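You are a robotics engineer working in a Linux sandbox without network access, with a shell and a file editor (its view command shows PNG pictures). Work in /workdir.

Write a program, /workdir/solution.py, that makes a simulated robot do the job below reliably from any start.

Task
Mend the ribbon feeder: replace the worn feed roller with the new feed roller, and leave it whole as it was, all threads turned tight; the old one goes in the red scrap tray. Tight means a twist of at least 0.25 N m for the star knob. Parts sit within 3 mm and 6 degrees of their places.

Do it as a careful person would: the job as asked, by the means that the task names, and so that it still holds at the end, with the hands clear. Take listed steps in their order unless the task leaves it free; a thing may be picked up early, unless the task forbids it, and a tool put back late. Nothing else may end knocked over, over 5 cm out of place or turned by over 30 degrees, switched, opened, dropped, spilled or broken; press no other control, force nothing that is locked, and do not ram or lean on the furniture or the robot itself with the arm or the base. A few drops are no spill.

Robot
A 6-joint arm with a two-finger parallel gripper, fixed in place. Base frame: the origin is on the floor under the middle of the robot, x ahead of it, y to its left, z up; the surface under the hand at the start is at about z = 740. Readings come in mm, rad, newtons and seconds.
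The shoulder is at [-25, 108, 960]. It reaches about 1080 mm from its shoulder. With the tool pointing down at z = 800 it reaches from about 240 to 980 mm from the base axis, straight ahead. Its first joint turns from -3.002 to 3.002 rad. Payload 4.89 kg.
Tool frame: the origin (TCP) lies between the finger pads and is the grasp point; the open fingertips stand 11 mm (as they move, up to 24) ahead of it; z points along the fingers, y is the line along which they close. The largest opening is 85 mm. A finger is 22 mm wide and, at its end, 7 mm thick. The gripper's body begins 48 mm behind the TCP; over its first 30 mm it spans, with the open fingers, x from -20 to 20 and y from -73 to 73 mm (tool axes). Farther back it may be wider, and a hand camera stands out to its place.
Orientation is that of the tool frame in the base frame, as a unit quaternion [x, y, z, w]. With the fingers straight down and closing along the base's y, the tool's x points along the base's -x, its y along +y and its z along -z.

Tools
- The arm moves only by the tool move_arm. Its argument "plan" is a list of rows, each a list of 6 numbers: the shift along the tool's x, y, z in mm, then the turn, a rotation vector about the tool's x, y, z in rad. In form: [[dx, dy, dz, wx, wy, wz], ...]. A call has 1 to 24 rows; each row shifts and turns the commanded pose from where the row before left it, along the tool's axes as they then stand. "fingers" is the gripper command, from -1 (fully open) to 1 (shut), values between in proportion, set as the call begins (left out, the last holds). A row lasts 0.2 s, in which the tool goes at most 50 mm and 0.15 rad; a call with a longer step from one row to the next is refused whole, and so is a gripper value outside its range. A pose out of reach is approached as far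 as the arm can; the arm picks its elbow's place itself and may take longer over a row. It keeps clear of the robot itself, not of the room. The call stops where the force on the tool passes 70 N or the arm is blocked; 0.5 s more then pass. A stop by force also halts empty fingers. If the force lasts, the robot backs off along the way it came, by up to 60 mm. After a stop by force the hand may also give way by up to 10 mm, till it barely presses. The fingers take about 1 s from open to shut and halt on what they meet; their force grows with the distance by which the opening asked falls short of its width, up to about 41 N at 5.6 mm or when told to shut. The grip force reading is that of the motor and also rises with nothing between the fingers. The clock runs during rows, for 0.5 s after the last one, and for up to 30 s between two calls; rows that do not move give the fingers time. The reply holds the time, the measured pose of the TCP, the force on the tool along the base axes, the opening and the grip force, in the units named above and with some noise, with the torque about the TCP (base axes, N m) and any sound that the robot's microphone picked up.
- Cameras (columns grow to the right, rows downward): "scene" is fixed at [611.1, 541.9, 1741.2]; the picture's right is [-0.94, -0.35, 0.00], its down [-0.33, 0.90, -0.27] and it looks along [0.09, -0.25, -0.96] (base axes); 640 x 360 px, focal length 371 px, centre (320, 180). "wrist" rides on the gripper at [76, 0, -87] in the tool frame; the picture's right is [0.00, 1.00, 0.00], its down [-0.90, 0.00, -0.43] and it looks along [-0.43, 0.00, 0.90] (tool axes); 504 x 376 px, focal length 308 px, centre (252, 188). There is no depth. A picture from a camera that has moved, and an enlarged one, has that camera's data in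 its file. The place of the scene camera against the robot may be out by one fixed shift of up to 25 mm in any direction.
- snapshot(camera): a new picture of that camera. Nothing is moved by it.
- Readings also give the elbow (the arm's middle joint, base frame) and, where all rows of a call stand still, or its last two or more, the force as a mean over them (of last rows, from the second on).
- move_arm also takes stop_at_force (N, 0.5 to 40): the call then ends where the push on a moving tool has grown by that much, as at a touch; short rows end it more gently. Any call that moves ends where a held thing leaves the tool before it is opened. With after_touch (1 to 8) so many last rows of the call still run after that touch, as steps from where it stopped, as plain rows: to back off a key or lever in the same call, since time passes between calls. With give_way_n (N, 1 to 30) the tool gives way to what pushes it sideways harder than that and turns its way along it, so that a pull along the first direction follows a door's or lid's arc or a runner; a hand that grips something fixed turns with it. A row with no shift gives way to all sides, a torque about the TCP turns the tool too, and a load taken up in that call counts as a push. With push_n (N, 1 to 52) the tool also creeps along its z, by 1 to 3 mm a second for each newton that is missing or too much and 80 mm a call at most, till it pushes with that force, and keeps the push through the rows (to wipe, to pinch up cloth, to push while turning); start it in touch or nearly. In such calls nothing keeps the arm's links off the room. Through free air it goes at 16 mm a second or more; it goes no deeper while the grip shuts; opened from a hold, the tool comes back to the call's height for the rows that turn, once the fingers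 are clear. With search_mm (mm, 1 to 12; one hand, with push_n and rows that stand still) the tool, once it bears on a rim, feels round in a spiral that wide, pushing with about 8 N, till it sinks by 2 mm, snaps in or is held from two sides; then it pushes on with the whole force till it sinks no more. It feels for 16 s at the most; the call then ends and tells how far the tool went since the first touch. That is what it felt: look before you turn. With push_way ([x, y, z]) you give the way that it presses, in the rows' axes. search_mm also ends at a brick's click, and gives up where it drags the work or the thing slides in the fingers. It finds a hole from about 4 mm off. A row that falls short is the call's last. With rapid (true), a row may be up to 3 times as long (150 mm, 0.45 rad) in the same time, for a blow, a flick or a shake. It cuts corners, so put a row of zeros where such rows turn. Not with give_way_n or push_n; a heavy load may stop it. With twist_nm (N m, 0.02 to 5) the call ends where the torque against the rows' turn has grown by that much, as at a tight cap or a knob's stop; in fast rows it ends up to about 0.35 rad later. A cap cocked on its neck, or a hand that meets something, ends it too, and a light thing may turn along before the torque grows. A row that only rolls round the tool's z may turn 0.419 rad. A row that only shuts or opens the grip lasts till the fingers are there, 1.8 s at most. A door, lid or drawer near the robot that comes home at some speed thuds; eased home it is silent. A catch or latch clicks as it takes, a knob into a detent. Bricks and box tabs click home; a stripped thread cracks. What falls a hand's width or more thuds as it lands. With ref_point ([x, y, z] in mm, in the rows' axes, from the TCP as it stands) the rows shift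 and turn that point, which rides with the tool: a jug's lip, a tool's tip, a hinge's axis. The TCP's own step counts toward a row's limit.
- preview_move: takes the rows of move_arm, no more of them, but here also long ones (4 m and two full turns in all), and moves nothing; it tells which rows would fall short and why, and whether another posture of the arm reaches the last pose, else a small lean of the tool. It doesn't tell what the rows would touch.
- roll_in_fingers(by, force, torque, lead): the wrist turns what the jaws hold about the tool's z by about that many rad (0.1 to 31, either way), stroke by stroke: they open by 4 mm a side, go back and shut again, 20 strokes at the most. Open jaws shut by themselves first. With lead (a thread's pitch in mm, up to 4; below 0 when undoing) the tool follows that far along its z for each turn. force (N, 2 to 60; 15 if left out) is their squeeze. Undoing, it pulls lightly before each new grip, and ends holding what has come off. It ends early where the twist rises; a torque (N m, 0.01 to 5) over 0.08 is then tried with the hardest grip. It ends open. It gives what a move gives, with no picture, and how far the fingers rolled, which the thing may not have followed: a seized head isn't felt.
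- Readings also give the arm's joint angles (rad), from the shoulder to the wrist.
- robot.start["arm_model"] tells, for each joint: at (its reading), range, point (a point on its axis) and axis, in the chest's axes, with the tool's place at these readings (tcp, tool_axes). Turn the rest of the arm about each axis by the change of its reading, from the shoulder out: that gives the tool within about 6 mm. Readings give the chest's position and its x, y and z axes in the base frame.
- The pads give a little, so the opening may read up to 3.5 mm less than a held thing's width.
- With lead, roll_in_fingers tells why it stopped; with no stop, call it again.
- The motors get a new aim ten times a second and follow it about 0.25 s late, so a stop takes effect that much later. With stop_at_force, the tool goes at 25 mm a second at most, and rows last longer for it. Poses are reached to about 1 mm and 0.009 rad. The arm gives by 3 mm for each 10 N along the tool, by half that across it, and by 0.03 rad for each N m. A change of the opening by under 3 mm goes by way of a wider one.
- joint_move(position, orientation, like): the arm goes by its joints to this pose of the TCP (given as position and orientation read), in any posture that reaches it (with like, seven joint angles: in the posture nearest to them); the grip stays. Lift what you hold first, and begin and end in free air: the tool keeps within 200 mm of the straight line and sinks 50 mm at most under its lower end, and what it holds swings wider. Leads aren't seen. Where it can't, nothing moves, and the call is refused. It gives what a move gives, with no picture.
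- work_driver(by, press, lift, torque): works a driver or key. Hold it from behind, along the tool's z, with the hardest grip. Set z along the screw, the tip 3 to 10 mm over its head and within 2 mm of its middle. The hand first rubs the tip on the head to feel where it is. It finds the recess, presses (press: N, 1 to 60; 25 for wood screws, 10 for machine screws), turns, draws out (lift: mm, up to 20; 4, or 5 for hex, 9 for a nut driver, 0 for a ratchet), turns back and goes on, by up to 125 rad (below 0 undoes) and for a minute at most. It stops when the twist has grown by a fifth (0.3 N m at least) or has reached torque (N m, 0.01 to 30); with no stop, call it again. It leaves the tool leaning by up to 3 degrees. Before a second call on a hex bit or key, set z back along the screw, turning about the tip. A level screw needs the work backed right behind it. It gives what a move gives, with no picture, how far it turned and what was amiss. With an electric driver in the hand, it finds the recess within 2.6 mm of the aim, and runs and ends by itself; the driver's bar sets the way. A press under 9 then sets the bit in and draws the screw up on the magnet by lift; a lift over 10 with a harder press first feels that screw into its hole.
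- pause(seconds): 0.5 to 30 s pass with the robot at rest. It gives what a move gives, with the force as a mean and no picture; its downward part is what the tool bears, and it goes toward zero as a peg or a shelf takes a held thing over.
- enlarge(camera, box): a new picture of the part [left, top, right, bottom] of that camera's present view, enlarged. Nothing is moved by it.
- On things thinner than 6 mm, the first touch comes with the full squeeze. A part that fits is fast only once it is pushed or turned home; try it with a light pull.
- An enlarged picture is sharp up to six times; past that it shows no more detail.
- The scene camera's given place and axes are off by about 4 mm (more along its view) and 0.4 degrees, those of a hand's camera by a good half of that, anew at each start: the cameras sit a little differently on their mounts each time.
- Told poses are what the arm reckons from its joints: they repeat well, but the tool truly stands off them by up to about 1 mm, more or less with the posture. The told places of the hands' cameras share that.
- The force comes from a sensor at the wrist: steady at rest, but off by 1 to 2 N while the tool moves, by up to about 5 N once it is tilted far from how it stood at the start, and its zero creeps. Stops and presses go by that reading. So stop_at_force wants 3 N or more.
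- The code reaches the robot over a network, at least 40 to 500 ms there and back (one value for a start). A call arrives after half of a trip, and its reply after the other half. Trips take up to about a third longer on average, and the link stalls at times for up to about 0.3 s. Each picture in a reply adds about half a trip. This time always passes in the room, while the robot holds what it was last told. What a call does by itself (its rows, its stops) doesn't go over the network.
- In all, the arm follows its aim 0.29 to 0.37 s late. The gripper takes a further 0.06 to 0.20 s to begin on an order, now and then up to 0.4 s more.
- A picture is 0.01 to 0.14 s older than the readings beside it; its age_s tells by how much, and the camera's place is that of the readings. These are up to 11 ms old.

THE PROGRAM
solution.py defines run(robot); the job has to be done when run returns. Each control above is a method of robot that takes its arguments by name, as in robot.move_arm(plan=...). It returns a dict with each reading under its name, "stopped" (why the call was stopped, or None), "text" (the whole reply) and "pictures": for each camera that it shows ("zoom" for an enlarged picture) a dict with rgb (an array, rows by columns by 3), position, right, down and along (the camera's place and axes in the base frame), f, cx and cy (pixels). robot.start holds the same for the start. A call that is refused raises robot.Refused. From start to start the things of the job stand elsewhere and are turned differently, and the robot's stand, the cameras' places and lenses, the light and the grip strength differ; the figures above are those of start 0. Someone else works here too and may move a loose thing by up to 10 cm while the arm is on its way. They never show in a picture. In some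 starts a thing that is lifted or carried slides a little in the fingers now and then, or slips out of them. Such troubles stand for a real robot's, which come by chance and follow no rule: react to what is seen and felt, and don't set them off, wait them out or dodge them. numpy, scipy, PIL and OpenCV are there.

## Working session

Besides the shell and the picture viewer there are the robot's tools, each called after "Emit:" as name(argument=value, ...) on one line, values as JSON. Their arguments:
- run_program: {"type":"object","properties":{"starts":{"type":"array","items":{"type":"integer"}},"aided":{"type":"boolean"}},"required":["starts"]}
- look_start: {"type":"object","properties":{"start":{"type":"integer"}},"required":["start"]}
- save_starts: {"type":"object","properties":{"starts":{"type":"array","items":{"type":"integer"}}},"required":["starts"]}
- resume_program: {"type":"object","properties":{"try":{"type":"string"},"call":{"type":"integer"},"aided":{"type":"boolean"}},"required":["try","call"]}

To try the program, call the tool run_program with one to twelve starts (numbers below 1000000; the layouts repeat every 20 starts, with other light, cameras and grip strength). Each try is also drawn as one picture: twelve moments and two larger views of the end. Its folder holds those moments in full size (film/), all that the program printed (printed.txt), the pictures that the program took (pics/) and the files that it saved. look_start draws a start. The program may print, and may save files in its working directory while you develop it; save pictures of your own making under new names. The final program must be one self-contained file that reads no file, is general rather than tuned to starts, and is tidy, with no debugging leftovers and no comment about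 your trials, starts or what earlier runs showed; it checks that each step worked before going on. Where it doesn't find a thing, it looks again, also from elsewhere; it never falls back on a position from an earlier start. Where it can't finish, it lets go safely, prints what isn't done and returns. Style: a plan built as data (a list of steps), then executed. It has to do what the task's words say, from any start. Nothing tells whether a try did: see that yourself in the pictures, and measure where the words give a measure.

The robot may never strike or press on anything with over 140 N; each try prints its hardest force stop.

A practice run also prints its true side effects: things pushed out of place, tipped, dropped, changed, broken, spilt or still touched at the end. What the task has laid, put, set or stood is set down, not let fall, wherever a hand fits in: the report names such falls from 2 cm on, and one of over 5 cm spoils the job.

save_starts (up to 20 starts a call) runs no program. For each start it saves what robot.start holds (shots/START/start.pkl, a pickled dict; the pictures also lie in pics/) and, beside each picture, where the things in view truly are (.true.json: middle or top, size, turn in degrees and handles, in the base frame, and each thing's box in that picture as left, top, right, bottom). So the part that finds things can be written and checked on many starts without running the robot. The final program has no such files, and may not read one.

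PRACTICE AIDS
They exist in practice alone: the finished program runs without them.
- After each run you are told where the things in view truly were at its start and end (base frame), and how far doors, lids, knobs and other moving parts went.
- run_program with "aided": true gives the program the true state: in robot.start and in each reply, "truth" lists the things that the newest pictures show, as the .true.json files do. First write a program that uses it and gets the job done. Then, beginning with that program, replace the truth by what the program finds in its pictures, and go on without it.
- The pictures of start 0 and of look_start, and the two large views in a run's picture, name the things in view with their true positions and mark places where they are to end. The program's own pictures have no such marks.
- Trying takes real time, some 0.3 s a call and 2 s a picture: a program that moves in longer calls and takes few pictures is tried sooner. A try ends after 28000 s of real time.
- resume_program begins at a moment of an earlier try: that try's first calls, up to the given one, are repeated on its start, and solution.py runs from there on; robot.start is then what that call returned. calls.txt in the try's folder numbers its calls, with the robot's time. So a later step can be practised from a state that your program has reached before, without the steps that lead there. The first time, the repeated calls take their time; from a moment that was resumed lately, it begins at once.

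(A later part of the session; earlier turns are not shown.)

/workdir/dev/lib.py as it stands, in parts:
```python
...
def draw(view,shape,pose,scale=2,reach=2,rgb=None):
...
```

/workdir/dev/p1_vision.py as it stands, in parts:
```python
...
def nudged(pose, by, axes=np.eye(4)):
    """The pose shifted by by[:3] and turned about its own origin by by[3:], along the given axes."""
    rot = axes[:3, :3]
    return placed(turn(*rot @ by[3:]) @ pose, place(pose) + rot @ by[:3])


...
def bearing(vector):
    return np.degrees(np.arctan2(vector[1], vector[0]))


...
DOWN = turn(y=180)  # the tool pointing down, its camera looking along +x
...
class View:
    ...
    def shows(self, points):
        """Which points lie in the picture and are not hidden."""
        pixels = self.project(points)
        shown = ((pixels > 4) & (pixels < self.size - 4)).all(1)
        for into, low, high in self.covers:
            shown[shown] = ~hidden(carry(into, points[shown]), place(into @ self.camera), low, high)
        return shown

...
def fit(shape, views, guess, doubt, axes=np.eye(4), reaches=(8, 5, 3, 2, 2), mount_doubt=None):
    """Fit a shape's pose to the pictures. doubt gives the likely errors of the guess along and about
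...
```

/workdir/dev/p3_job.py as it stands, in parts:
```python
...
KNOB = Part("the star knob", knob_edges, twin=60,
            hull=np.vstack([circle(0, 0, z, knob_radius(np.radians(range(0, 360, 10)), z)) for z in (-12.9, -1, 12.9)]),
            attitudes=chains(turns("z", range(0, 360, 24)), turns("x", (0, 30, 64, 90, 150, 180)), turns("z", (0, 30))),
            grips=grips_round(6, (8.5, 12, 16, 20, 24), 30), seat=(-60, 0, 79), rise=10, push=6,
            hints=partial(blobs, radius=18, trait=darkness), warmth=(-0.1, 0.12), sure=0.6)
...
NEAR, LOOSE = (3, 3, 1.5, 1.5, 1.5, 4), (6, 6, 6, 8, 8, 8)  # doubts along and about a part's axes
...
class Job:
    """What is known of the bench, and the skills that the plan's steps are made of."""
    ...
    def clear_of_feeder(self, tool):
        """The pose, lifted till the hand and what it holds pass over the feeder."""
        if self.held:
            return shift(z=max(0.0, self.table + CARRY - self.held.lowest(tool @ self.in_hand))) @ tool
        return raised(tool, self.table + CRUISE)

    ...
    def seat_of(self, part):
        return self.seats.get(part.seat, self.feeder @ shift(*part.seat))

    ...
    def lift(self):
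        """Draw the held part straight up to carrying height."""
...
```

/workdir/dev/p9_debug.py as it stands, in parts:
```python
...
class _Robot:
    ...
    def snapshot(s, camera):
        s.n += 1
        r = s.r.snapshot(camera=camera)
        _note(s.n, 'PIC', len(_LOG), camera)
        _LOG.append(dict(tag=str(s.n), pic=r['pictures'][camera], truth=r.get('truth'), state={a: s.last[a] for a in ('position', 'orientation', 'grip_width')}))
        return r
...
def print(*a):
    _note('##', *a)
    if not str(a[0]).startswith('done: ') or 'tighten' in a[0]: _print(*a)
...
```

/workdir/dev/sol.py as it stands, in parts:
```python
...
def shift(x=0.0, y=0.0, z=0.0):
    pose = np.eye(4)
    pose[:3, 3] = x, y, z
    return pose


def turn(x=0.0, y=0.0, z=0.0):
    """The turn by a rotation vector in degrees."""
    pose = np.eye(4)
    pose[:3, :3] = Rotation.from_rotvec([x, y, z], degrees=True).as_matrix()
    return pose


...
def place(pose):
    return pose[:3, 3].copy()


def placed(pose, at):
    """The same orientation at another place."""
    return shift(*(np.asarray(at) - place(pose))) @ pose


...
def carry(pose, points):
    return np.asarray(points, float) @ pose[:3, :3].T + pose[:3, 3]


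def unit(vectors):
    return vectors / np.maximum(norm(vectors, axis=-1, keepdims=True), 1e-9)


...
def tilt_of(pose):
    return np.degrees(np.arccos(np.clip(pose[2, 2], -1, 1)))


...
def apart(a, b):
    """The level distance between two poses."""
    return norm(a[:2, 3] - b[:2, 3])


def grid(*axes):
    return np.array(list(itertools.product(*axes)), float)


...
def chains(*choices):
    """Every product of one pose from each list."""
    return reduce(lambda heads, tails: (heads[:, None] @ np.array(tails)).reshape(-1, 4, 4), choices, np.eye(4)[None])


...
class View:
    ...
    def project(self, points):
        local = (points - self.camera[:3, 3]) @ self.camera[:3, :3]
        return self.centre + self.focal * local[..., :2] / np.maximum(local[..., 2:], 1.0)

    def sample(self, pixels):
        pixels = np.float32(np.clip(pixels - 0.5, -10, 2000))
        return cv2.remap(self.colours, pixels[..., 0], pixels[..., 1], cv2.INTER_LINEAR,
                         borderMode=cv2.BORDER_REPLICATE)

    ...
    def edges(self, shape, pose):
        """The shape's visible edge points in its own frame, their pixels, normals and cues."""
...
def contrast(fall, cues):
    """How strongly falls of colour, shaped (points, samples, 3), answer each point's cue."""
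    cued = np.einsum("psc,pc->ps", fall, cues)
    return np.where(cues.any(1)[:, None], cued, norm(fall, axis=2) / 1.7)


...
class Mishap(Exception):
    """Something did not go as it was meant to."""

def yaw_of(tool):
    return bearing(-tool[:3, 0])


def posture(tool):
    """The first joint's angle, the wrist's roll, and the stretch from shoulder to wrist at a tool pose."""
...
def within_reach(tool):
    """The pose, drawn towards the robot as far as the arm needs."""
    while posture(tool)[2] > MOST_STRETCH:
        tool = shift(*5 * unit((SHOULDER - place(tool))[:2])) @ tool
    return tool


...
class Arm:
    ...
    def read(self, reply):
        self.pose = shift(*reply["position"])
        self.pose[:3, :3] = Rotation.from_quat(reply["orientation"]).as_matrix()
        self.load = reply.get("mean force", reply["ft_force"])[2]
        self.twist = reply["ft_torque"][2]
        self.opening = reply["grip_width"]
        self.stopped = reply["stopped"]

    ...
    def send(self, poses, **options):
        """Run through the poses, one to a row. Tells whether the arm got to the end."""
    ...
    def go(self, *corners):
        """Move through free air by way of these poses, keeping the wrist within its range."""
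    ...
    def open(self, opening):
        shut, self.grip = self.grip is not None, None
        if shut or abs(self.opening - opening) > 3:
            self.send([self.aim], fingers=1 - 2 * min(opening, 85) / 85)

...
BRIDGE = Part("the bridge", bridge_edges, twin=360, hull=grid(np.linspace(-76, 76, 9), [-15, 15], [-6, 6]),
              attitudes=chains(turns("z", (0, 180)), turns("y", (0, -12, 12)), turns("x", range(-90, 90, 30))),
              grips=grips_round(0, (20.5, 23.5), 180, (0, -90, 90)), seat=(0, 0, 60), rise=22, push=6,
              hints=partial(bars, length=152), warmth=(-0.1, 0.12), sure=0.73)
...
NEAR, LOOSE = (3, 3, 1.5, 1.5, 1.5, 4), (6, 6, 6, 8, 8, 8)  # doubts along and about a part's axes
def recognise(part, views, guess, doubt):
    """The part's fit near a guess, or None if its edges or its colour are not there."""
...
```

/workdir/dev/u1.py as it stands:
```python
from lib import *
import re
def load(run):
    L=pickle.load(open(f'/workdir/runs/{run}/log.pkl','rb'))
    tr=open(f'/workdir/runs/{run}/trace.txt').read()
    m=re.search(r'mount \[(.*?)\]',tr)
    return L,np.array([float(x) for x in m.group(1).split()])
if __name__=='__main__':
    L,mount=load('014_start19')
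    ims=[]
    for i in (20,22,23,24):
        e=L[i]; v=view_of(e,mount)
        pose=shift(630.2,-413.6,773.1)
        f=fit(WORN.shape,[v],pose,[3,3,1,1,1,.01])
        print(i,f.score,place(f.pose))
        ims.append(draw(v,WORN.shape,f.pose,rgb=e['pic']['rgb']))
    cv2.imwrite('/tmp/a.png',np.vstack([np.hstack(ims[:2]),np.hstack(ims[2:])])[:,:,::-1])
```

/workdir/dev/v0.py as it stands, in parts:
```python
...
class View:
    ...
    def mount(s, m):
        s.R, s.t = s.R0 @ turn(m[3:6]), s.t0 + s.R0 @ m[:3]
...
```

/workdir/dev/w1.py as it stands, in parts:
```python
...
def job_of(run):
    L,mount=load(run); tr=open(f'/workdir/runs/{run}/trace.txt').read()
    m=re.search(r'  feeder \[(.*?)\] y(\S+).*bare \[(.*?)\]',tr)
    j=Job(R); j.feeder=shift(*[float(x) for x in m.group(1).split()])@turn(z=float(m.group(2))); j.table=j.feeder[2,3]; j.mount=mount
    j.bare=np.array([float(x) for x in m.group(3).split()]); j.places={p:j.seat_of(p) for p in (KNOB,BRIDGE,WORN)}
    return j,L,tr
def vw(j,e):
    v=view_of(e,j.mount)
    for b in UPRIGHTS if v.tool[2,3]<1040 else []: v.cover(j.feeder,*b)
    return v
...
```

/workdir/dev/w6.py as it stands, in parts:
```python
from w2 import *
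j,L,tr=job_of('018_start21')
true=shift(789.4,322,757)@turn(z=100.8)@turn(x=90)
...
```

```bash
cd /workdir && cat > dev/w7.py <<'EOF'
from w2 import *
import sol
j,L,tr=job_of('018_start21')
true=shift(789.4,322,757)@turn(z=100.8)@turn(x=90)
def bg(shape, view, poses, shifts, sat, d):
    guesses = []
    for pose in poses:
        points, _, normals, cues = view.edges(shape, pose)
        pixels = view.project(carry(pose, points)[:, None] + shifts)
        fall = view.sample(pixels - d * normals[:, None]) - view.sample(pixels + d * normals[:, None])
        scores = np.tanh(contrast(fall, cues) / sat).mean(0)
        guesses.append((scores.max(), shift(*shifts[scores.argmax()]) @ pose))
    return [pose for _, pose in sorted(guesses, key=lambda guess: -guess[0])]
for i in (17,27,38,58):
    v=vw(j,L[i]); eye=place(v.camera)
    hs=[h for h in BRIDGE.hints(v,shift(*place(v.tool)[:2],j.table+30),450)[:12] if apart(h,true)<20]
    h=hs[0]; ray=place(h)-eye
    spots = [placed(h, eye + ray * (j.table + z - eye[2]) / ray[2]) for z in (15, 45, 75)]
    poses=[p for p in chains(spots,BRIDGE.attitudes) if abs(p[:3,2]@unit(eye-place(p)))>.3]
    for sat,d,n,reach in ((35,2.5,11,None),(12,2.5,11,None),(12,1.5,21,None),(20,2,21,None)):
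        sp=np.linspace(-20,20,n)
        G=bg(BRIDGE.shape,v,poses,grid(sp,sp,[0]),sat,d)[:12]
        F=[recognise(BRIDGE,[v],g,LOOSE) for g in G]
        print(i,sat,d,n,[(k,round(f.score,2),round(tilt_of(f.pose)),round(f.pose[2,3])) for k,f in enumerate(F) if f], [round(tilt_of(g)) for g in G])
EOF
python3 dev/w7.py | sed 's/np.float64//g'
```

```text
17 35 2.5 11 [(0, (0.87), 64, 786), (1, (0.86), 64, 786), (2, (0.91), 65, 757), (3, (0.97), 116, 759), (5, (0.92), 65, 757), (8, (0.73), 64, 787), (10, (0.98), 64, 759)] [30, 30, 30, 90, 30, 30, 30, 90, 90, 90, 90, 60]
17 12 2.5 11 [(2, (0.97), 116, 759), (3, (0.86), 64, 786), (4, (0.87), 64, 786), (5, (0.99), 64, 756), (9, (0.93), 65, 756), (10, (0.92), 65, 756)] [60, 60, 90, 30, 30, 90, 0, 60, 60, 30, 30, 0]
17 12 1.5 21 [(0, (0.99), 91, 758), (1, (0.84), 89, 757), (4, (0.76), 93, 786), (7, (0.93), 116, 758), (9, (0.86), 64, 785), (11, (0.94), 65, 757)] [90, 90, 60, 60, 90, 30, 90, 90, 90, 30, 0, 30]
17 20 2 21 [(0, (0.99), 91, 758), (2, (0.84), 89, 757), (3, (0.95), 65, 756), (4, (0.84), 64, 785), (5, (0.87), 64, 786), (6, (0.94), 65, 757)] [90, 60, 90, 30, 30, 30, 30, 60, 30, 30, 30, 90]
27 35 2.5 11 [(0, (0.86), 64, 785), (1, (0.83), 64, 785), (2, (0.92), 65, 756), (3, (0.93), 65, 757), (5, (1.0), 117, 758), (7, (1.0), 64, 756)] [30, 30, 30, 30, 60, 90, 60, 90, 90, 90, 90, 30]
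27 12 2.5 11 [(2, (0.84), 41, 755), (4, (0.99), 116, 756), (5, (0.99), 64, 756), (6, (0.83), 64, 785), (7, (0.86), 64, 785), (10, (0.94), 65, 756)] [60, 60, 30, 60, 90, 90, 30, 30, 60, 0, 30, 90]
27 12 1.5 21 [(0, (0.99), 116, 759), (1, (0.99), 64, 758), (3, (0.84), 41, 755), (5, (0.76), 93, 787), (9, (0.94), 116, 759), (11, (0.86), 64, 785)] [90, 90, 60, 30, 60, 90, 30, 90, 90, 90, 30, 30]
27 20 2 21 [(0, (1.0), 91, 758), (1, (0.84), 41, 755), (2, (0.85), 89, 758), (4, (0.83), 64, 785), (5, (0.85), 64, 785), (7, (0.93), 65, 756), (10, (0.89), 93, 780)] [90, 30, 90, 60, 30, 30, 60, 30, 30, 30, 90, 30]
38 35 2.5 11 [(0, (0.98), 65, 755), (1, (0.98), 65, 756), (3, (0.76), 65, 786), (6, (1.0), 66, 755), (7, (0.99), 114, 755)] [30, 30, 30, 30, 60, 60, 90, 90, 90, 30, 90, 90]
38 12 2.5 11 [(2, (0.98), 65, 755), (4, (0.98), 65, 756), (5, (0.76), 65, 786), (6, (0.96), 114, 757), (9, (0.98), 66, 757)] [60, 60, 30, 30, 30, 30, 90, 90, 60, 90, 60, 90]
38 12 1.5 21 [(0, (0.95), 91, 757), (1, (0.82), 89, 757), (4, (0.89), 93, 782), (9, (1.0), 114, 759)] [90, 90, 60, 60, 90, 30, 30, 90, 30, 90, 90, 30]
38 20 2 21 [(1, (0.98), 115, 758), (2, (0.76), 65, 786), (5, (0.98), 65, 755), (6, (0.96), 66, 757), (7, (0.98), 65, 756)] [60, 90, 30, 60, 30, 30, 90, 30, 90, 90, 30, 30]
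58 35 2.5 11 [(0, (0.83), 41, 755), (1, (0.85), 64, 786), (2, (0.87), 64, 785), (3, (0.92), 65, 757), (6, (1.0), 116, 756), (7, (1.0), 64, 756)] [30, 30, 30, 30, 60, 90, 90, 90, 90, 60, 90, 30]
58 12 2.5 11 [(2, (1.0), 116, 756), (3, (0.83), 41, 755), (4, (1.0), 64, 756), (8, (0.85), 64, 786), (9, (0.93), 65, 756)] [60, 60, 90, 30, 90, 0, 60, 0, 30, 30, 60, 90]
58 12 1.5 21 [(0, (1.0), 117, 759), (1, (1.0), 63, 758), (3, (0.83), 41, 755), (6, (0.84), 93, 783), (7, (0.95), 116, 759), (11, (0.93), 65, 756)] [90, 90, 60, 30, 60, 30, 90, 90, 90, 0, 90, 30]
58 20 2 21 [(0, (1.0), 116, 759), (1, (0.83), 41, 755), (2, (0.86), 64, 785), (3, (0.84), 64, 785), (4, (0.99), 64, 759), (6, (0.92), 65, 757), (8, (0.95), 116, 759)] [90, 30, 30, 30, 90, 60, 30, 60, 90, 30, 0, 30]
```

```bash
cd /workdir && cat > dev/p9_drop.py <<'EOF'

# ---- staged drops (development only)
_rng = []
_dropped = {}
_carry = Job.carry_over
def _carry_over(self, pose):
    if not _rng: _rng.append(np.random.default_rng(int(abs(self.mount[0]) * 1e6) % 100000))
    rng, part = _rng[0], self.held
    phase = (part.name, apart(pose, self.seat_of(part)) < 5)
    if phase not in _dropped and tilt_of(DOWN @ self.in_hand) < 5:
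        _dropped[phase] = 1
        self.lift()
        goal = self.clear_of_feeder(pose @ inv(self.in_hand))
        share = rng.choice([0, 1, rng.uniform(), rng.uniform()])
        way = np.radians(rng.uniform(0, 360)); tilt = rng.uniform(0, 45 if part is not BRIDGE else 25)
        at = place(self.arm.aim) * (1 - share) + place(goal) * share + [*rng.uniform(-12, 12, 2), 0]
        tool = self.clear_of_feeder(nudged(placed(self.arm.aim, at), [0, 0, 0, tilt * np.cos(way), tilt * np.sin(way), 0]))
        self.arm.go(within_reach(tool))
        grip, self.arm.grip = self.arm.grip, None
        self.arm.send([self.arm.aim], fingers=-1.0)
        self.arm.send([self.arm.aim], fingers=1.0)
        self.arm.grip = grip
        r = self.robot.snapshot(camera='scene')
        print('DROP', part.name, 'at', at.round(0), [(t['centre'], t.get('tilt')) for t in r['truth'] if part.name.split()[-1 if part in (KNOB, BRIDGE) else 1] in t['name']])
        raise Mishap('staged drop')
    return _carry(self, pose)
Job.carry_over = _carry_over
EOF
cat > dev/build.sh <<'EOF'
#!/bin/bash
cd /workdir
cat dev/p1_vision.py dev/p2_arm.py dev/p3_job.py > dev/sol.py
if [ "$1" = final ]; then cp dev/sol.py solution.py
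elif [ "$1" = drop ]; then cat dev/sol.py dev/p9_debug.py dev/p9_drop.py > solution.py
else cat dev/sol.py dev/p9_debug.py > solution.py; fi
python3 -c "import ast,sys; ast.parse(open('solution.py').read()); import importlib; sys.dont_write_bytecode=True; sys.path.insert(0,'.'); import solution" && wc -l solution.py
EOF
python3 - <<'EOF'
p='/workdir/dev/p2_arm.py'; s=open(p).read()
s=s.replace('''def yaw_of(tool):
    return bearing(-tool[:3, 0])


''','')
s=s.replace("fingers=1 - 2 * min(opening, 85) / 85)","fingers=float(1 - 2 * min(opening, 85) / 85))")
open(p,'w').write(s)
EOF
dev/build.sh drop
```

```text
1332 solution.py
```

Emit:
run_program(starts=[0,1,2,5], aided=true)

```text
start 0: the program ran to its end; ended at 1148 s after 474 calls; force stops 0; side effects: none; picture: runs/019_start0/film.png
truly, at the start (base frame, mm): new feed roller middle [700.0, 85.0, 757.0], turned 159.0 degrees; roller bridge middle [780.0, 270.0, 800.0], turned -90.0 degrees; star knob middle [780.0, 210.0, 819.0], turned -90.0 degrees; worn feed roller middle [780.0, 287.0, 773.0], turned -90.0 degrees; red scrap tray top [750.0, 555.0, 744.0], turned -90.0 degrees
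truly, at the end (base frame, mm): new feed roller middle [780.0, 287.0, 773.0], turned 145.0 degrees; roller bridge middle [780.0, 270.0, 800.0], turned -90.0 degrees; star knob middle [780.0, 210.0, 819.0], turned -25.0 degrees; worn feed roller middle [752.0, 556.0, 761.0], turned -121.0 degrees; red scrap tray top [750.0, 555.0, 744.0], turned -90.0 degrees; leaflet middle [1109.0, 186.0, 873.0], turned -98.0 degrees
DROP the star knob at [661. 169. 858.] [([606.0, 206.0, 756.0], 66)]
unscrew the star knob and set it aside: staged drop
DROP the bridge at [717. 300. 857.] [([667.0, 295.0, 746.0], 180)]
lift off the bridge and set it aside: staged drop
DROP the worn roller at [742. 566. 861.] [([632.0, 467.0, 757.0], 0)]
put the worn roller in the scrap tray: staged drop
DROP the new roller at [764. 256. 862.] [([734.0, 225.0, 769.0], 0)]
put the new roller on the shaft: staged drop
DROP the bridge at [678. 287. 857.] [([677.0, 290.0, 746.0], 180)]
put the bridge back on its pins: staged drop
screw the star knob back on: the star knob sits askew in the fingers
DROP the star knob at [737. 196. 857.] [([672.0, 156.0, 756.0], 66)]
screw the star knob back on: staged drop
screw the star knob back on: the star knob sits askew in the fingers
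done: tighten the star knob

start 1: the program ran to its end; ended at 1321 s after 597 calls; force stops 0; side effects: none; picture: runs/019_start1/film.png
truly, at the start (base frame, mm): new feed roller middle [718.0, 149.0, 757.0], turned -37.0 degrees; roller bridge middle [680.0, 320.0, 800.0], turned -90.0 degrees; star knob middle [680.0, 260.0, 819.0], turned -90.0 degrees; worn feed roller middle [680.0, 337.0, 773.0], turned -90.0 degrees; red scrap tray top [650.0, 605.0, 744.0], turned -90.0 degrees
truly, at the end (base frame, mm): new feed roller middle [681.0, 337.0, 773.0], turned -108.0 degrees; roller bridge middle [680.0, 320.0, 800.0], turned -90.0 degrees; star knob middle [680.0, 260.0, 819.0], turned 158.0 degrees; worn feed roller middle [651.0, 610.0, 761.0], turned 81.0 degrees; red scrap tray top [650.0, 610.0, 744.0], turned -90.0 degrees
DROP the star knob at [674. 264. 858.] [([829.0, 259.0, 757.0], 90)]
unscrew the star knob and set it aside: staged drop
DROP the bridge at [644. 331. 857.] [([561.0, 331.0, 746.0], 0)]
lift off the bridge and set it aside: staged drop
DROP the worn roller at [651. 531. 862.] [([664.0, 514.0, 766.0], 153)]
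put the worn roller in the scrap tray: staged drop
DROP the new roller at [685. 332. 862.] []
put the new roller on the shaft: staged drop
DROP the bridge at [562. 329. 857.] [([557.0, 314.0, 746.0], 0)]
put the bridge back on its pins: staged drop
screw the star knob back on: the star knob sits askew in the fingers
screw the star knob back on: the star knob sits askew in the fingers
screw the star knob back on: the star knob sits askew in the fingers
screw the star knob back on: the star knob sits askew in the fingers
screw the star knob back on: the star knob is no longer where it was
DROP the star knob at [679. 261. 858.] [([840.0, 507.0, 757.0], 90)]
screw the star knob back on: staged drop
screw the star knob back on: the star knob sits askew in the fingers
screw the star knob back on: the star knob sits askew in the fingers
screw the star knob back on: the star knob sits askew in the fingers
done: tighten the star knob

start 2: the program ran to its end; ended at 2543 s after 671 calls; force stops 0; side effects: none; picture: runs/019_start2/film.png
truly, at the start (base frame, mm): new feed roller middle [548.0, 89.0, 757.0], turned -91.0 degrees; roller bridge middle [630.0, 270.0, 800.0], turned -90.0 degrees; star knob middle [630.0, 210.0, 819.0], turned -90.0 degrees; worn feed roller middle [630.0, 287.0, 773.0], turned -90.0 degrees; red scrap tray top [600.0, 555.0, 744.0], turned -90.0 degrees; leaflet middle [931.0, 296.0, 873.0], turned -85.0 degrees
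truly, at the end (base frame, mm): new feed roller middle [548.0, 89.0, 757.0], turned -91.0 degrees; roller bridge middle [630.0, 270.0, 800.0], turned -90.0 degrees; star knob middle [422.0, 211.0, 753.0], turned -89.0 degrees; worn feed roller middle [630.0, 287.0, 773.0], turned -90.0 degrees; red scrap tray top [600.0, 555.0, 744.0], turned -90.0 degrees
DROP the star knob at [520. 194. 857.] [([422.0, 211.0, 753.0], 180)]
unscrew the star knob and set it aside: staged drop
unscrew the star knob and set it aside: the arm does not get where it is sent
unscrew the star knob and set it aside: the arm does not get where it is sent
unscrew the star knob and set it aside: the arm does not get where it is sent
unscrew the star knob and set it aside: the arm does not get where it is sent
unscrew the star knob and set it aside: the arm does not get where it is sent
unscrew the star knob and set it aside: the arm does not get where it is sent
unscrew the star knob and set it aside: the arm does not get where it is sent
unscrew the star knob and set it aside: the arm does not get where it is sent
unscrew the star knob and set it aside: the arm does not get where it is sent
unscrew the star knob and set it aside: the arm does not get where it is sent
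NOT DONE: unscrew the star knob and set it aside
NOT DONE: lift off the bridge and set it aside
NOT DONE: put the worn roller in the scrap tray
NOT DONE: put the new roller on the shaft
NOT DONE: put the bridge back on its pins
NOT DONE: screw the star knob back on
NOT DONE: tighten the star knob

start 5: the program ran to its end; ended at 1135 s after 483 calls; force stops 0; side effects: none; picture: runs/019_start5/film.png
truly, at the start (base frame, mm): new feed roller middle [750.0, 77.0, 757.0], turned -85.0 degrees; roller bridge middle [680.0, 370.0, 800.0], turned -90.0 degrees; star knob middle [680.0, 310.0, 819.0], turned -90.0 degrees; worn feed roller middle [680.0, 387.0, 773.0], turned -90.0 degrees; red scrap tray top [650.0, 655.0, 744.0], turned -90.0 degrees; scrap tray middle [650.0, 655.0, 755.0], turned -90.0 degrees
truly, at the end (base frame, mm): new feed roller middle [680.0, 386.0, 773.0], turned -170.0 degrees; roller bridge middle [727.0, 366.0, 767.0], turned -75.0 degrees; star knob middle [541.0, 216.0, 756.0], turned -31.0 degrees; worn feed roller middle [651.0, 655.0, 761.0], turned -41.0 degrees; red scrap tray top [650.0, 655.0, 744.0], turned -90.0 degrees; scrap tray middle [650.0, 655.0, 755.0], turned -90.0 degrees; leaflet middle [930.0, 536.0, 873.0], turned -89.0 degrees
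DROP the star knob at [572. 277. 858.] [([541.0, 216.0, 756.0], 64)]
unscrew the star knob and set it aside: staged drop
DROP the bridge at [691. 367. 857.] [([804.0, 367.0, 746.0], 0)]
lift off the bridge and set it aside: staged drop
DROP the worn roller at [683. 381. 861.] [([515.0, 449.0, 757.0], 0)]
put the worn roller in the scrap tray: staged drop
DROP the new roller at [738. 150. 861.] [([732.0, 237.0, 767.0], 151)]
put the new roller on the shaft: staged drop
put the bridge back on its pins: the hand met something on its way to the bridge
DROP the bridge at [704. 361. 857.] [([727.0, 366.0, 767.0], 90)]
put the bridge back on its pins: staged drop
put the bridge back on its pins: the bridge is not to be seen
put the bridge back on its pins: the bridge is not to be seen
put the bridge back on its pins: the bridge is not to be seen
put the bridge back on its pins: the bridge is not to be seen
put the bridge back on its pins: the bridge is not to be seen
put the bridge back on its pins: the bridge is not to be seen
put the bridge back on its pins: the bridge is not to be seen
put the bridge back on its pins: the bridge is not to be seen
put the bridge back on its pins: the bridge is not to be seen
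NOT DONE: put the bridge back on its pins
NOT DONE: screw the star knob back on
NOT DONE: tighten the star knob
```

```bash
cd /workdir; awk '/staged drop/{f=1} f{n++} f&&n<42{print}' runs/019_start2/trace.txt | cut -c1-200; echo ......; awk '/done: put the bridge back/{f=1} f' runs/019_start1/trace.txt | grep -E "located|grip spin|in_hand|easiest \[|##|< lower|search" | cut -c1-180 | head -90
```

```text
## unscrew the star knob and set it aside: staged drop
> let_go
66 t 168.5 1 {'fingers': 0.58} [520.1, 193.2, 857.8] y145.2 t37.2 j-141 F [2.42, -0.83, -0.37] T 0.06 w 17.9  
67 t 170.4 4  [510.1, 194.9, 874.1] y145.2 t37.2 j-141 F [2.6, -1.0, -0.8] T 0.06 w 17.9  
> locate the star knob
68 t 173.9 12  [528.5, 192.1, 921.2] y148.1 t0.3 j-141 F [-0.71, 0.18, -0.28] T 0.0 w 17.9  
69 PIC 11 wrist
> seek the star knob
70 t 180.4 24  [529.3, 192.1, 1059.8] y6.9 t0.2 j0 F [0.1, -0.1, 0.0] T 0.01 w 17.9  
71 t 181.9 2  [529.2, 192.0, 1059.8] y7.0 t0.2 j0 F [0.0, -0.27, -0.21] T 0.01 w 17.9  
72 t 184.0 1 {'fingers': -1.0} [529.2, 192.0, 1059.8] y7.0 t0.2 j0 F [-0.01, -0.13, -0.16] T 0.02 w 85.1  
73 PIC 12 wrist
  search 17.8s | 0.75 [916.4 256.7 754. ] y116.0 t38.9 | 0.72 [623.2 316.5 754.2] y105.4 t65.3 | 0.71 [622.8 216.8 755.1] y104.8 t65.2 | 0.69 [920.6 132.8 784.5] y120.0 t36.7
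74 t 205.7 11  [835.2, 317.1, 1058.8] y8.0 t0.3 j5 F [-0.52, 0.3, 0.64] T 0.01 w 85.1  
75 PIC 13 wrist
  fit knob_edges 0.44 [874.1 252.2 798.8] y-65.8 t93.6 moved [-2.8  0.2  4.4]
76 t 209.3 9  [596.1, 402.1, 1059.1] y17.2 t0.2 j8 F [-0.31, 0.02, -0.48] T 0.01 w 85.1  
77 PIC 14 wrist
  fit knob_edges 0.42 [601.9 289.  800.6] y89.9 t75.3 moved [ 1.8  2.8 -8.1]
78 t 212.4 5  [610.0, 306.2, 1058.7] y8.1 t0.1 j9 F [0.06, -0.06, -0.49] T 0.0 w 85.1  
79 PIC 15 wrist
80 t 216.5 11  [343.6, 117.3, 1059.2] y-3.8 t0.1 j0 F [-0.76, -0.44, -0.54] T 0.01 w 85.1  
81 PIC 16 wrist
  search 7.3s | 1.00 [420.3 209.3 754. ] y-33.6 t28.5 | 0.66 [583.7 206.8 816.7] y115.4 t44.2
82 t 226.9 7  [255.6, 268.0, 1059.7] y11.5 t0.1 j19 F [-0.27, 0.64, -0.06] T 0.02 w 85.1  
83 PIC 17 wrist
  fit knob_edges 0.75 [425.6 211.8 739.4] y-32.5 t27.6 moved [-0.9 -1.3  1.9]
  fit knob_edges 0.67 [425.5 212.2 740.2] y-32.0 t29.8 moved [ 0.4 -1.1  0.3]
  fit knob_edges 0.79 [423.4 211.2 740.3] y-149.0 t12.5 moved [-1.1 -1.3  4.3]
  fit knob_edges 0.76 [423.3 211.2 740.4] y91.2 t12.2 moved [-1.3 -1.3  4.7]
  fit knob_edges 0.80 [423.2 211.1 740.5] y-29.9 t12.2 moved [-1.3 -1.3  4.7]
  fit knob_edges 0.78 [423.3 211.1 740.4] y30.9 t12.4 moved [-1.2 -1.2  4.4]
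  fit knob_edges 0.78 [423.6 211.4 741.1] y-30.8 t18.0 moved [-0.  -1.9 -0.5]
  fit knob_edges 0.78 [423.3 211.1 740.4] y150.1 t12.5 moved [-1.1 -1.1  4.1]
  fit knob_edges 0.79 [424.6 210.9 739.9] y-90.4 t19.4 moved [-1.5 -0.8  2.6]
  fit knob_edges 0.84 [424.5 210.5 740. ] y-91.2 t18.8 moved [-1.6  0.2  2.7]
84 t 230.8 10  [572.0, 295.8, 1059.2] y7.9 t0.3 j9 F [0.43, 0.3, 0.21] T 0.01 w 85.1  
85 PIC 18 wrist
86 t 233.7 6  [713.6, 267.9, 1058.9] y11.4 t0.3 j0 F [0.45, 0.08, -0.09] T 0.01 w 85.1  
87 PIC 19 wrist
  search 18.7s | 0.90 [1099.8  411.8  784.4] y74.2 t39.7 | 0.81 [883.7 335.3 783.6] y160.6 t63.5 | 0.74 [633.4 368.  754.7] y-178.2 t71.4 | 0.68 [992.1 192.3 753.9] y99.4 t40.8
......
## done: put the bridge back on its pins
  search 15.2s | 0.90 [852.3 245.4 753.8] y97.5 t89.3 | 0.80 [1005.2  377.6  814.1] y-153.4 t80.7 | 0.75 [966.7 268.1 812. ] y3.1 t90.1 | 0.73 [1137.   402.1  754.6] y103.3 t39.8
  located [851.5 245.7 758.4] y97.7 t89.9
  grip spin 90 skew 90 d 10.4 w 39.9 strain 0.0 tooltilt 0
## screw the star knob back on: the star knob sits askew in the fingers
  easiest [555.6 228.8 757.4] y105.1 t49.8 strain 0.1 tooltilt 40
  in_hand [ 6.6 -0.4  9.4] [-69.   68.9 -69.9] skew 89.5 at [557.3 227.4 846.3] y104.8 t49.1
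  easiest [555.6 228.8 757.6] y105.1 t39.5 strain 0.0 tooltilt 50
< lower -0.11617782406574406
  search 18.6s | 0.91 [573.9 233.  754.2] y101.3 t89.1 | 0.74 [946.3 312.4 757.5] y111.2 t38.5 | 0.70 [661.4 283.2 787. ] y100.6 t61.9 | 0.68 [706.2 260.9 755.9] y2.0 t92.8
  located [573.5 233.  758.4] y101.6 t89.8
  grip spin 90 skew 90 d 10.4 w 39.9 strain 0.0 tooltilt 0
## screw the star knob back on: the star knob sits askew in the fingers
  easiest [501.6 228.7 757.7] y105.1 t40.0 strain 0.0 tooltilt 50
  in_hand [ 6.9 -0.6 10. ] [-69.1  68.9 -69.7] skew 89.5 at [502.6 228.1 847.3] y105.4 t39.5
  easiest [501.6 228.7 757.7] y105.1 t39.5 strain 0.0 tooltilt 50
< lower -0.14489510923419857
  search 24.1s | 0.92 [521.2 232.4 754. ] y104.8 t89.3 | 0.77 [906.9 284.  784.7] y95.2 t35.6 | 0.75 [624.5 212.  755.7] y-103.7 t114.0 | 0.71 [899.7 417.7 784.6] y120.4 t35.6
  located [520.8 232.7 758.5] y104.9 t90.0
  grip spin 60 skew 90 d 24.7 w 35.5 strain 1.8 tooltilt 29
## screw the star knob back on: the star knob sits askew in the fingers
  easiest [555.7 159.8 757.7] y-149.9 t39.7 strain 0.6 tooltilt 50
  in_hand [-6.9  0.6 25.7] [-46.7 -80.7  46.8] skew 89.8 at [555.1 160.8 846.2] y-150.1 t39.4
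  easiest [555.7 159.8 757.7] y-149.9 t39.8 strain 0.6 tooltilt 50
< lower -1.0019168876110598
  search 17.3s | 0.96 [565.  166.4 752.7] y168.3 t66.1 | 0.72 [943.2 400.  755.6] y119.7 t38.3 | 0.69 [678.  302.  755.6] y86.1 t61.7 | 0.66 [950.  299.2 754.7] y119.7 t38.2
  located [564.8 166.3 757.3] y168.1 t65.8
  grip spin 90 skew 40 d 13.7 w 39.9 strain 3.6 tooltilt 26
## screw the star knob back on: the star knob sits askew in the fingers
  easiest [555.6 240.8 755.3] y-164.9 t9.9 strain 0.8 tooltilt 30
  in_hand [-3.2 -0.  12.4] [-31.6 -31.6  86.1] skew 40.4 at [555.4 241.8 846.2] y-164.9 t10.3
  easiest [555.6 240.8 755.3] y-164.9 t10.4 strain 0.8 tooltilt 30
< lower 0.5069522482896218
  located [556.1 238.7 755.2] y-165.4 t9.8
  grip spin 120 skew 0 d 14.5 w 35.5 strain 1.0 tooltilt 10
## screw the star knob back on: the star knob is no longer where it was
  located [556.3 238.3 755.2] y-166.2 t9.3
  grip spin -60 skew 0 d 14.5 w 35.5 strain 1.6 tooltilt 9
## DROP the star knob at [679. 261. 858.] [([840.0, 507.0, 757.0], 90)]
## screw the star knob back on: staged drop
  search 21.9s | 0.79 [675.2 393.4 815.2] y-176.9 t63.9 | 0.77 [1090.6  549.   755.1] y-96.3 t140.8 | 0.76 [1044.7  396.8  758.6] y-158.8 t82.4 | 0.75 [1049.7  448.4  756.1] y75.7 
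  search 15.5s | 0.68 [940.5 432.7 754.8] y77.9 t35.7 | 0.67 [624.1 212.  756. ] y-103.0 t114.0 | 0.66 [941.5 417.6 754.7] y140.5 t35.2 | 0.65 [948.2 289.7 754.8] y78.0 t35.5
  search 16.0s | 0.82 [840.7 507.9 754.2] y-146.9 t90.6 | 0.82 [1025.4  386.9  787.6] y-166.4 t83.9 | 0.77 [1025.4  513.9  786.5] y-111.2 t28.7 | 0.74 [715.1 466.7 759.8] y-90.8 t8
  located [841.  506.1 758.7] y-149.4 t90.5
  grip spin 60 skew 90 d 24.7 w 35.5 strain 0.9 tooltilt 28
## screw the star knob back on: the star knob sits askew in the fingers
  easiest [555.6 228.8 757.7] y-134.9 t39.9 strain 0.5 tooltilt 50
  in_hand [-5.7  0.  24.8] [-46.5 -80.8  46.7] skew 89.8 at [556.1 230.3 846.4] y-134.8 t39.9
  easiest [555.6 228.8 757.7] y-134.9 t39.8 strain 0.5 tooltilt 50
< lower -0.8554220921990918
  search 15.7s | 0.99 [560.6 246.5 756.1] y-175.5 t88.4 | 0.82 [706.5 260.6 755.2] y2.5 t94.0 | 0.72 [661.5 351.3 785.6] y100.5 t61.9 | 0.70 [676.8 301.6 757.4] y100.6 t61.8
  located [560.1 246.6 758.7] y-175.3 t88.1
  grip spin 90 skew 90 d 10.4 w 39.9 strain 1.3 tooltilt 3
## screw the star knob back on: the star knob sits askew in the fingers
  easiest [555.7 177.8 757.7] y-164.9 t40.0 strain 0.5 tooltilt 50
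  in_hand [-5.2  0.2 10. ] [-69.3 -68.9  69.6] skew 89.7 at [556.  178.3 847. ] y-164.5 t39.9
  easiest [555.7 177.8 757.7] y-164.9 t39.7 strain 0.5 tooltilt 50
< lower -0.7707344065055395
  search 12.6s | 1.00 [551.7 192.4 755.9] y-161.9 t89.5 | 0.71 [913.6 268.8 784.8] y95.6 t38.3 | 0.68 [872.5 323.7 814.9] y95.5 t38.0 | 0.65 [680.9 261.5 815.2] y-12.7 t63.1
  located [551.8 192.6 758.5] y-162.3 t89.9
  grip spin 90 skew 80 d 11.2 w 39.9 strain 1.2 tooltilt 10
## screw the star knob back on: the star knob sits askew in the fingers
  easiest [555.5 264.8 757.3] y-164.9 t29.8 strain 0.7 tooltilt 50
  in_hand [-5.5  0.1 10.4] [-61.7 -61.7  73.9] skew 79.8 at [555.8 265.  847.3] y-164.8 t29.6
  easiest [555.5 264.8 757.3] y-164.9 t29.8 strain 0.7 tooltilt 50
< lower -0.3356762331180789
  search 18.5s | 0.96 [557.5 253.3 756.5] y-165.8 t3.6 | 0.79 [693.6 405.3 791.8] y-176.2 t63.7 | 0.77 [677.8 292.1 755.2] y85.1 t62.0 | 0.74 [653.9 617.6 755.3] y42.5 t174.0
  located [558.3 253.7 753.5] y-165.9 t0.0
  grip spin -120 skew 0 d 14.5 w 35.5 strain 0.7 tooltilt 0
  in_hand [ 0.5  0.3 15.3] [   0.3   -0.2 -120.2] skew 0.3 at [680.3 259.4 843. ] y-109.9 t0.2
< lower -0.4674949588547861
  in_hand [ 0.4  0.4 15.2] [   0.1   -0.  -120.2] skew 0.1 at [680.2 259.2 826.9] y-110.0 t0.1
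  located [680.5 258.9 825.8] y10.2 t0.0
  located [680.3 258.9 819. ] y122.4 t0.0
## done: screw the star knob back on
  located [680.2 259.  818.8] y122.4 t0.0
  located [680.4 259.2 818.7] y158.8 t0.0
## done: tighten the star knob
```

```bash
cd /workdir && grep -n -m1 -B12 "does not get" runs/019_start2/trace.txt | cut -c1-200; python3 dev/u10.py 2>&1 | tail -14; awk '/DROP the bridge at \[704/{f=1} f{n++} f&&n<60{print}' runs/019_start5/trace.txt | grep -v " t [0-9]" | cut -c1-200; grep -n -B14 "met something" runs/019_start5/trace.txt | cut -c1-200
```

```text
189-118 t 362.4 16  [457.2, -161.1, 1059.2] y-40.4 t0.1 j0 F [-0.85, -0.35, -0.33] T 0.01 w 85.1  
190-119 PIC 35 wrist
191-  search 2.1s | 0.61 [ 624.6 -448.1  815.5] y0.0 t43.0
192-120 t 368.6 11  [557.2, -507.2, 1059.2] y-49.0 t0.1 j-7 F [-0.63, -0.38, 0.12] T 0.02 w 85.1  
193-121 PIC 36 wrist
194-122 t 375.1 24  [228.7, 393.6, 1059.0] y48.6 t0.2 j0 F [-0.4, -0.3, -0.2] T 0.02 w 85.1  
195-123 t 376.6 2  [229.1, 393.8, 1059.3] y48.5 t0.1 j0 F [-0.75, -0.33, -0.21] T 0.01 w 85.1  
196-124 PIC 37 wrist
197-  search 15.3s | 0.91 [423.3 209.4 750.2] y91.2 t179.6 | 0.65 [233.9 533.3 754.2] y99.6 t78.6
198-125 t 393.2 10  [243.1, 327.4, 1059.4] y40.6 t0.2 j-1 F [-0.4, 0.3, -0.1] T 0.01 w 85.1  
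199-126 t 394.5 9  [243.2, 327.6, 1059.3] y40.6 t0.1 j-1 F [-0.7, 0.5, 0.0] T 0.01 w 85.1  
200-127 t 395.8 9  [243.3, 327.6, 1059.4] y40.6 t0.1 j-1 F [-0.5, 0.3, -0.2] T 0.02 w 85.1  
201:## unscrew the star knob and set it aside: the arm does not get where it is sent
bare 24 [-0.012 -0.007  0.004  0.031  0.054  0.064  0.069]
bare red 24 [-0.027 -0.023 -0.017 -0.006  0.007  0.009  0.01 ]
new feed roller 337 [0.272 0.328 0.368 0.406 0.441 0.456 0.465]
new feed roller grey 337 [ 44.514  53.529  63.36  108.806 139.411 151.129 160.729]
new feed roller red 337 [0.171 0.196 0.226 0.253 0.276 0.287 0.294]
star knob 646 [-0.028 -0.024 -0.009  0.018  0.045  0.057  0.064]
star knob grey 646 [ 10.654  13.831  19.062  47.738  73.232  87.167 105.546]
star knob red 646 [-0.031 -0.021 -0.015 -0.003  0.013  0.017  0.019]
tray 130 [0.185 0.204 0.221 0.255 0.294 0.313 0.316]
tray red 130 [0.171 0.185 0.192 0.218 0.255 0.269 0.273]
worn feed roller 203 [0.072 0.079 0.096 0.121 0.145 0.157 0.159]
worn feed roller grey 203 [ 36.082  40.324  43.459  61.176 102.566 122.33  136.88 ]
worn feed roller red 203 [0.021 0.026 0.033 0.045 0.063 0.068 0.074]
## DROP the bridge at [704. 361. 857.] [([727.0, 366.0, 767.0], 90)]
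## put the bridge back on its pins: staged drop
> let_go
> locate the bridge
255 PIC 74 wrist
> seek the bridge
258 PIC 75 wrist
  search 4.9s
260 PIC 76 wrist
  search 2.7s | 0.76 [722.  365.2 757.4] y106.0 t16.0
262 PIC 77 wrist
  fit bridge_edges 0.45 [722.8 365.5 756.5] y104.9 t16.8 moved [ 2.4  1.1 -3.3]
264 PIC 78 wrist
  search 2.8s
266 PIC 79 wrist
  search 1.7s
268 PIC 80 wrist
  search 3.1s
270 PIC 81 wrist
  search 1.2s
272 PIC 82 wrist
  search 1.8s
274 PIC 83 wrist
  search 1.3s
276 PIC 84 wrist
  search 2.1s
278 PIC 85 wrist
  search 1.6s
280 PIC 86 wrist
  search 2.1s
## put the bridge back on its pins: the bridge is not to be seen
> let_go
> locate the bridge
282 PIC 87 wrist
> seek the bridge
284 PIC 88 wrist
  search 3.2s
286 PIC 89 wrist
  search 2.4s | 0.74 [721.8 365.  758.2] y106.6 t16.5
433-  located [804.2 366.  746.3] y98.2 t0.0
434-> free_spots the bridge
435-227 t 466.9 16  [554.8, 398.4, 1060.5] y27.0 t0.1 j-0 F [-0.21, -0.49, -0.31] T 0.0 w 68.1  
436-228 t 468.2 1 {'fingers': -1.0} [554.9, 398.4, 1060.6] y26.5 t0.1 j0 F [0.32, -0.15, 0.19] T 0.0 w 85.1  
437-229 PIC 67 wrist
438-> best_grip the bridge
439-  grip spin -0 skew 0 d 20.5 w 30.0 strain 0.9 tooltilt 0
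440-> straddle the bridge
441-230 t 469.9 1 {'fingers': -0.18} [554.9, 398.4, 1060.6] y26.5 t0.1 j0 F [0.45, -0.16, 0.18] T -0.01 w 49.9  
442-231 t 474.2 18  [804.2, 366.3, 874.7] y98.2 t0.2 j-81 F [0.42, -0.2, -0.38] T 0.0 w 49.9  
443-232 t 478.6 5 {'stop_at_force': 6} [804.1, 366.4, 783.2] y98.2 t0.2 j-81 F [-1.2, -0.2, 2.1] T 0.0 w 49.9  
444-233 PIC 68 wrist
445-  fit bridge_edges 0.97 [804.1 366.  746.1] y98.1 t0.3 moved [-0.2  0.  -0.2]
446-234 t 480.2 1 {'stop_at_force': 6} [803.8, 366.2, 772.1] y98.2 t0.2 j-81 F [0.2, -0.6, -0.4] T -0.01 w 49.9 stopped in row 1: the force on the tool changed by as much as was asked; the commanded p
447:## put the bridge back on its pins: the hand met something on its way to the bridge
```

```bash
cd /workdir && cat > dev/w8.py <<'EOF'
from w2 import *
j,L,tr=job_of('019_start5'); ims=[]
print({(tuple(t['centre']),t['yaw']) for e in L for t in e['truth'] if t['name']=='leaflet'})
true=shift(727,366,767.3)@turn(z=105)@turn(x=90)
for i in (74,75,76,77,78,79):
    e=L[i]; v=vw(j,e); eye=place(v.camera)
    f=max((fit(BRIDGE.shape,[v],true@turn(z=a),NEAR,true) for a in (0,180)),key=lambda f:f.score)
    hs=BRIDGE.hints(v,shift(*place(v.tool)[:2],j.table+30),450)
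    print(i,'%.2f'%f.score,'obl %.2f'%abs(true[:3,2]@unit(eye-place(true))),[(k,carry(inv(true),place(h)).round(0),round(bearing(h[:3,0]))) for k,h in enumerate(hs) if apart(h,true)<50],v.shows(carry(true,BRIDGE.hull)).mean())
    im=draw(v,BRIDGE.shape,f.pose,scale=3,rgb=e['pic']['rgb'])
    c=np.clip((v.project(place(true))*3).astype(int),0,[1400,1000]); im=np.pad(im,((300,300),(300,300),(0,0)))
    ims.append(im[c[1]+40:c[1]+560,c[0]+40:c[0]+560])
cv2.imwrite('/tmp/a.png',np.vstack([np.hstack(ims[i:i+3]) for i in (0,3)])[:,:,::-1])
cv2.imwrite('/tmp/b.png',np.hstack([L[68]['pic']['rgb'],cv2.resize(L[73]['pic']['rgb'],(668,376))])[:,:,::-1])
EOF
python3 dev/w8.py
```

```text
{((925.0, 534.0, 873.0), -90.0), ((930.0, 536.0, 873.0), -89.0), ((923.0, 533.0, 873.0), -91.0)}
74 1.00 obl 0.04 [(0, array([-3.,  3.,  6.]), -75), (1, array([ 2.,  3., -7.]), 105)] 0.8333333333333334
75 0.71 obl 0.24 [(0, array([-1.,  3.,  8.]), -75), (1, array([-1.,  3., -4.]), 105)] 1.0
76 0.77 obl 0.60 [(0, array([-0.,  3.,  2.]), 105)] 1.0
77 0.65 obl 0.21 [(0, array([-2.,  3.,  9.]), -75), (17, array([-30.,   3.,  -4.]), 105)] 1.0
78 1.00 obl 0.01 [(0, array([-1.,  3.,  5.]), -75), (25, array([-14.,   3.,  -7.]), 105), (33, array([-42.,   3.,  15.]), 104)] 1.0
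79 0.38 obl 0.44 [(1, array([ 3.,  3., -2.]), 105), (6, array([-46.,   3., -17.]), -75), (7, array([46.,  3., 11.]), -76)] 1.0
```

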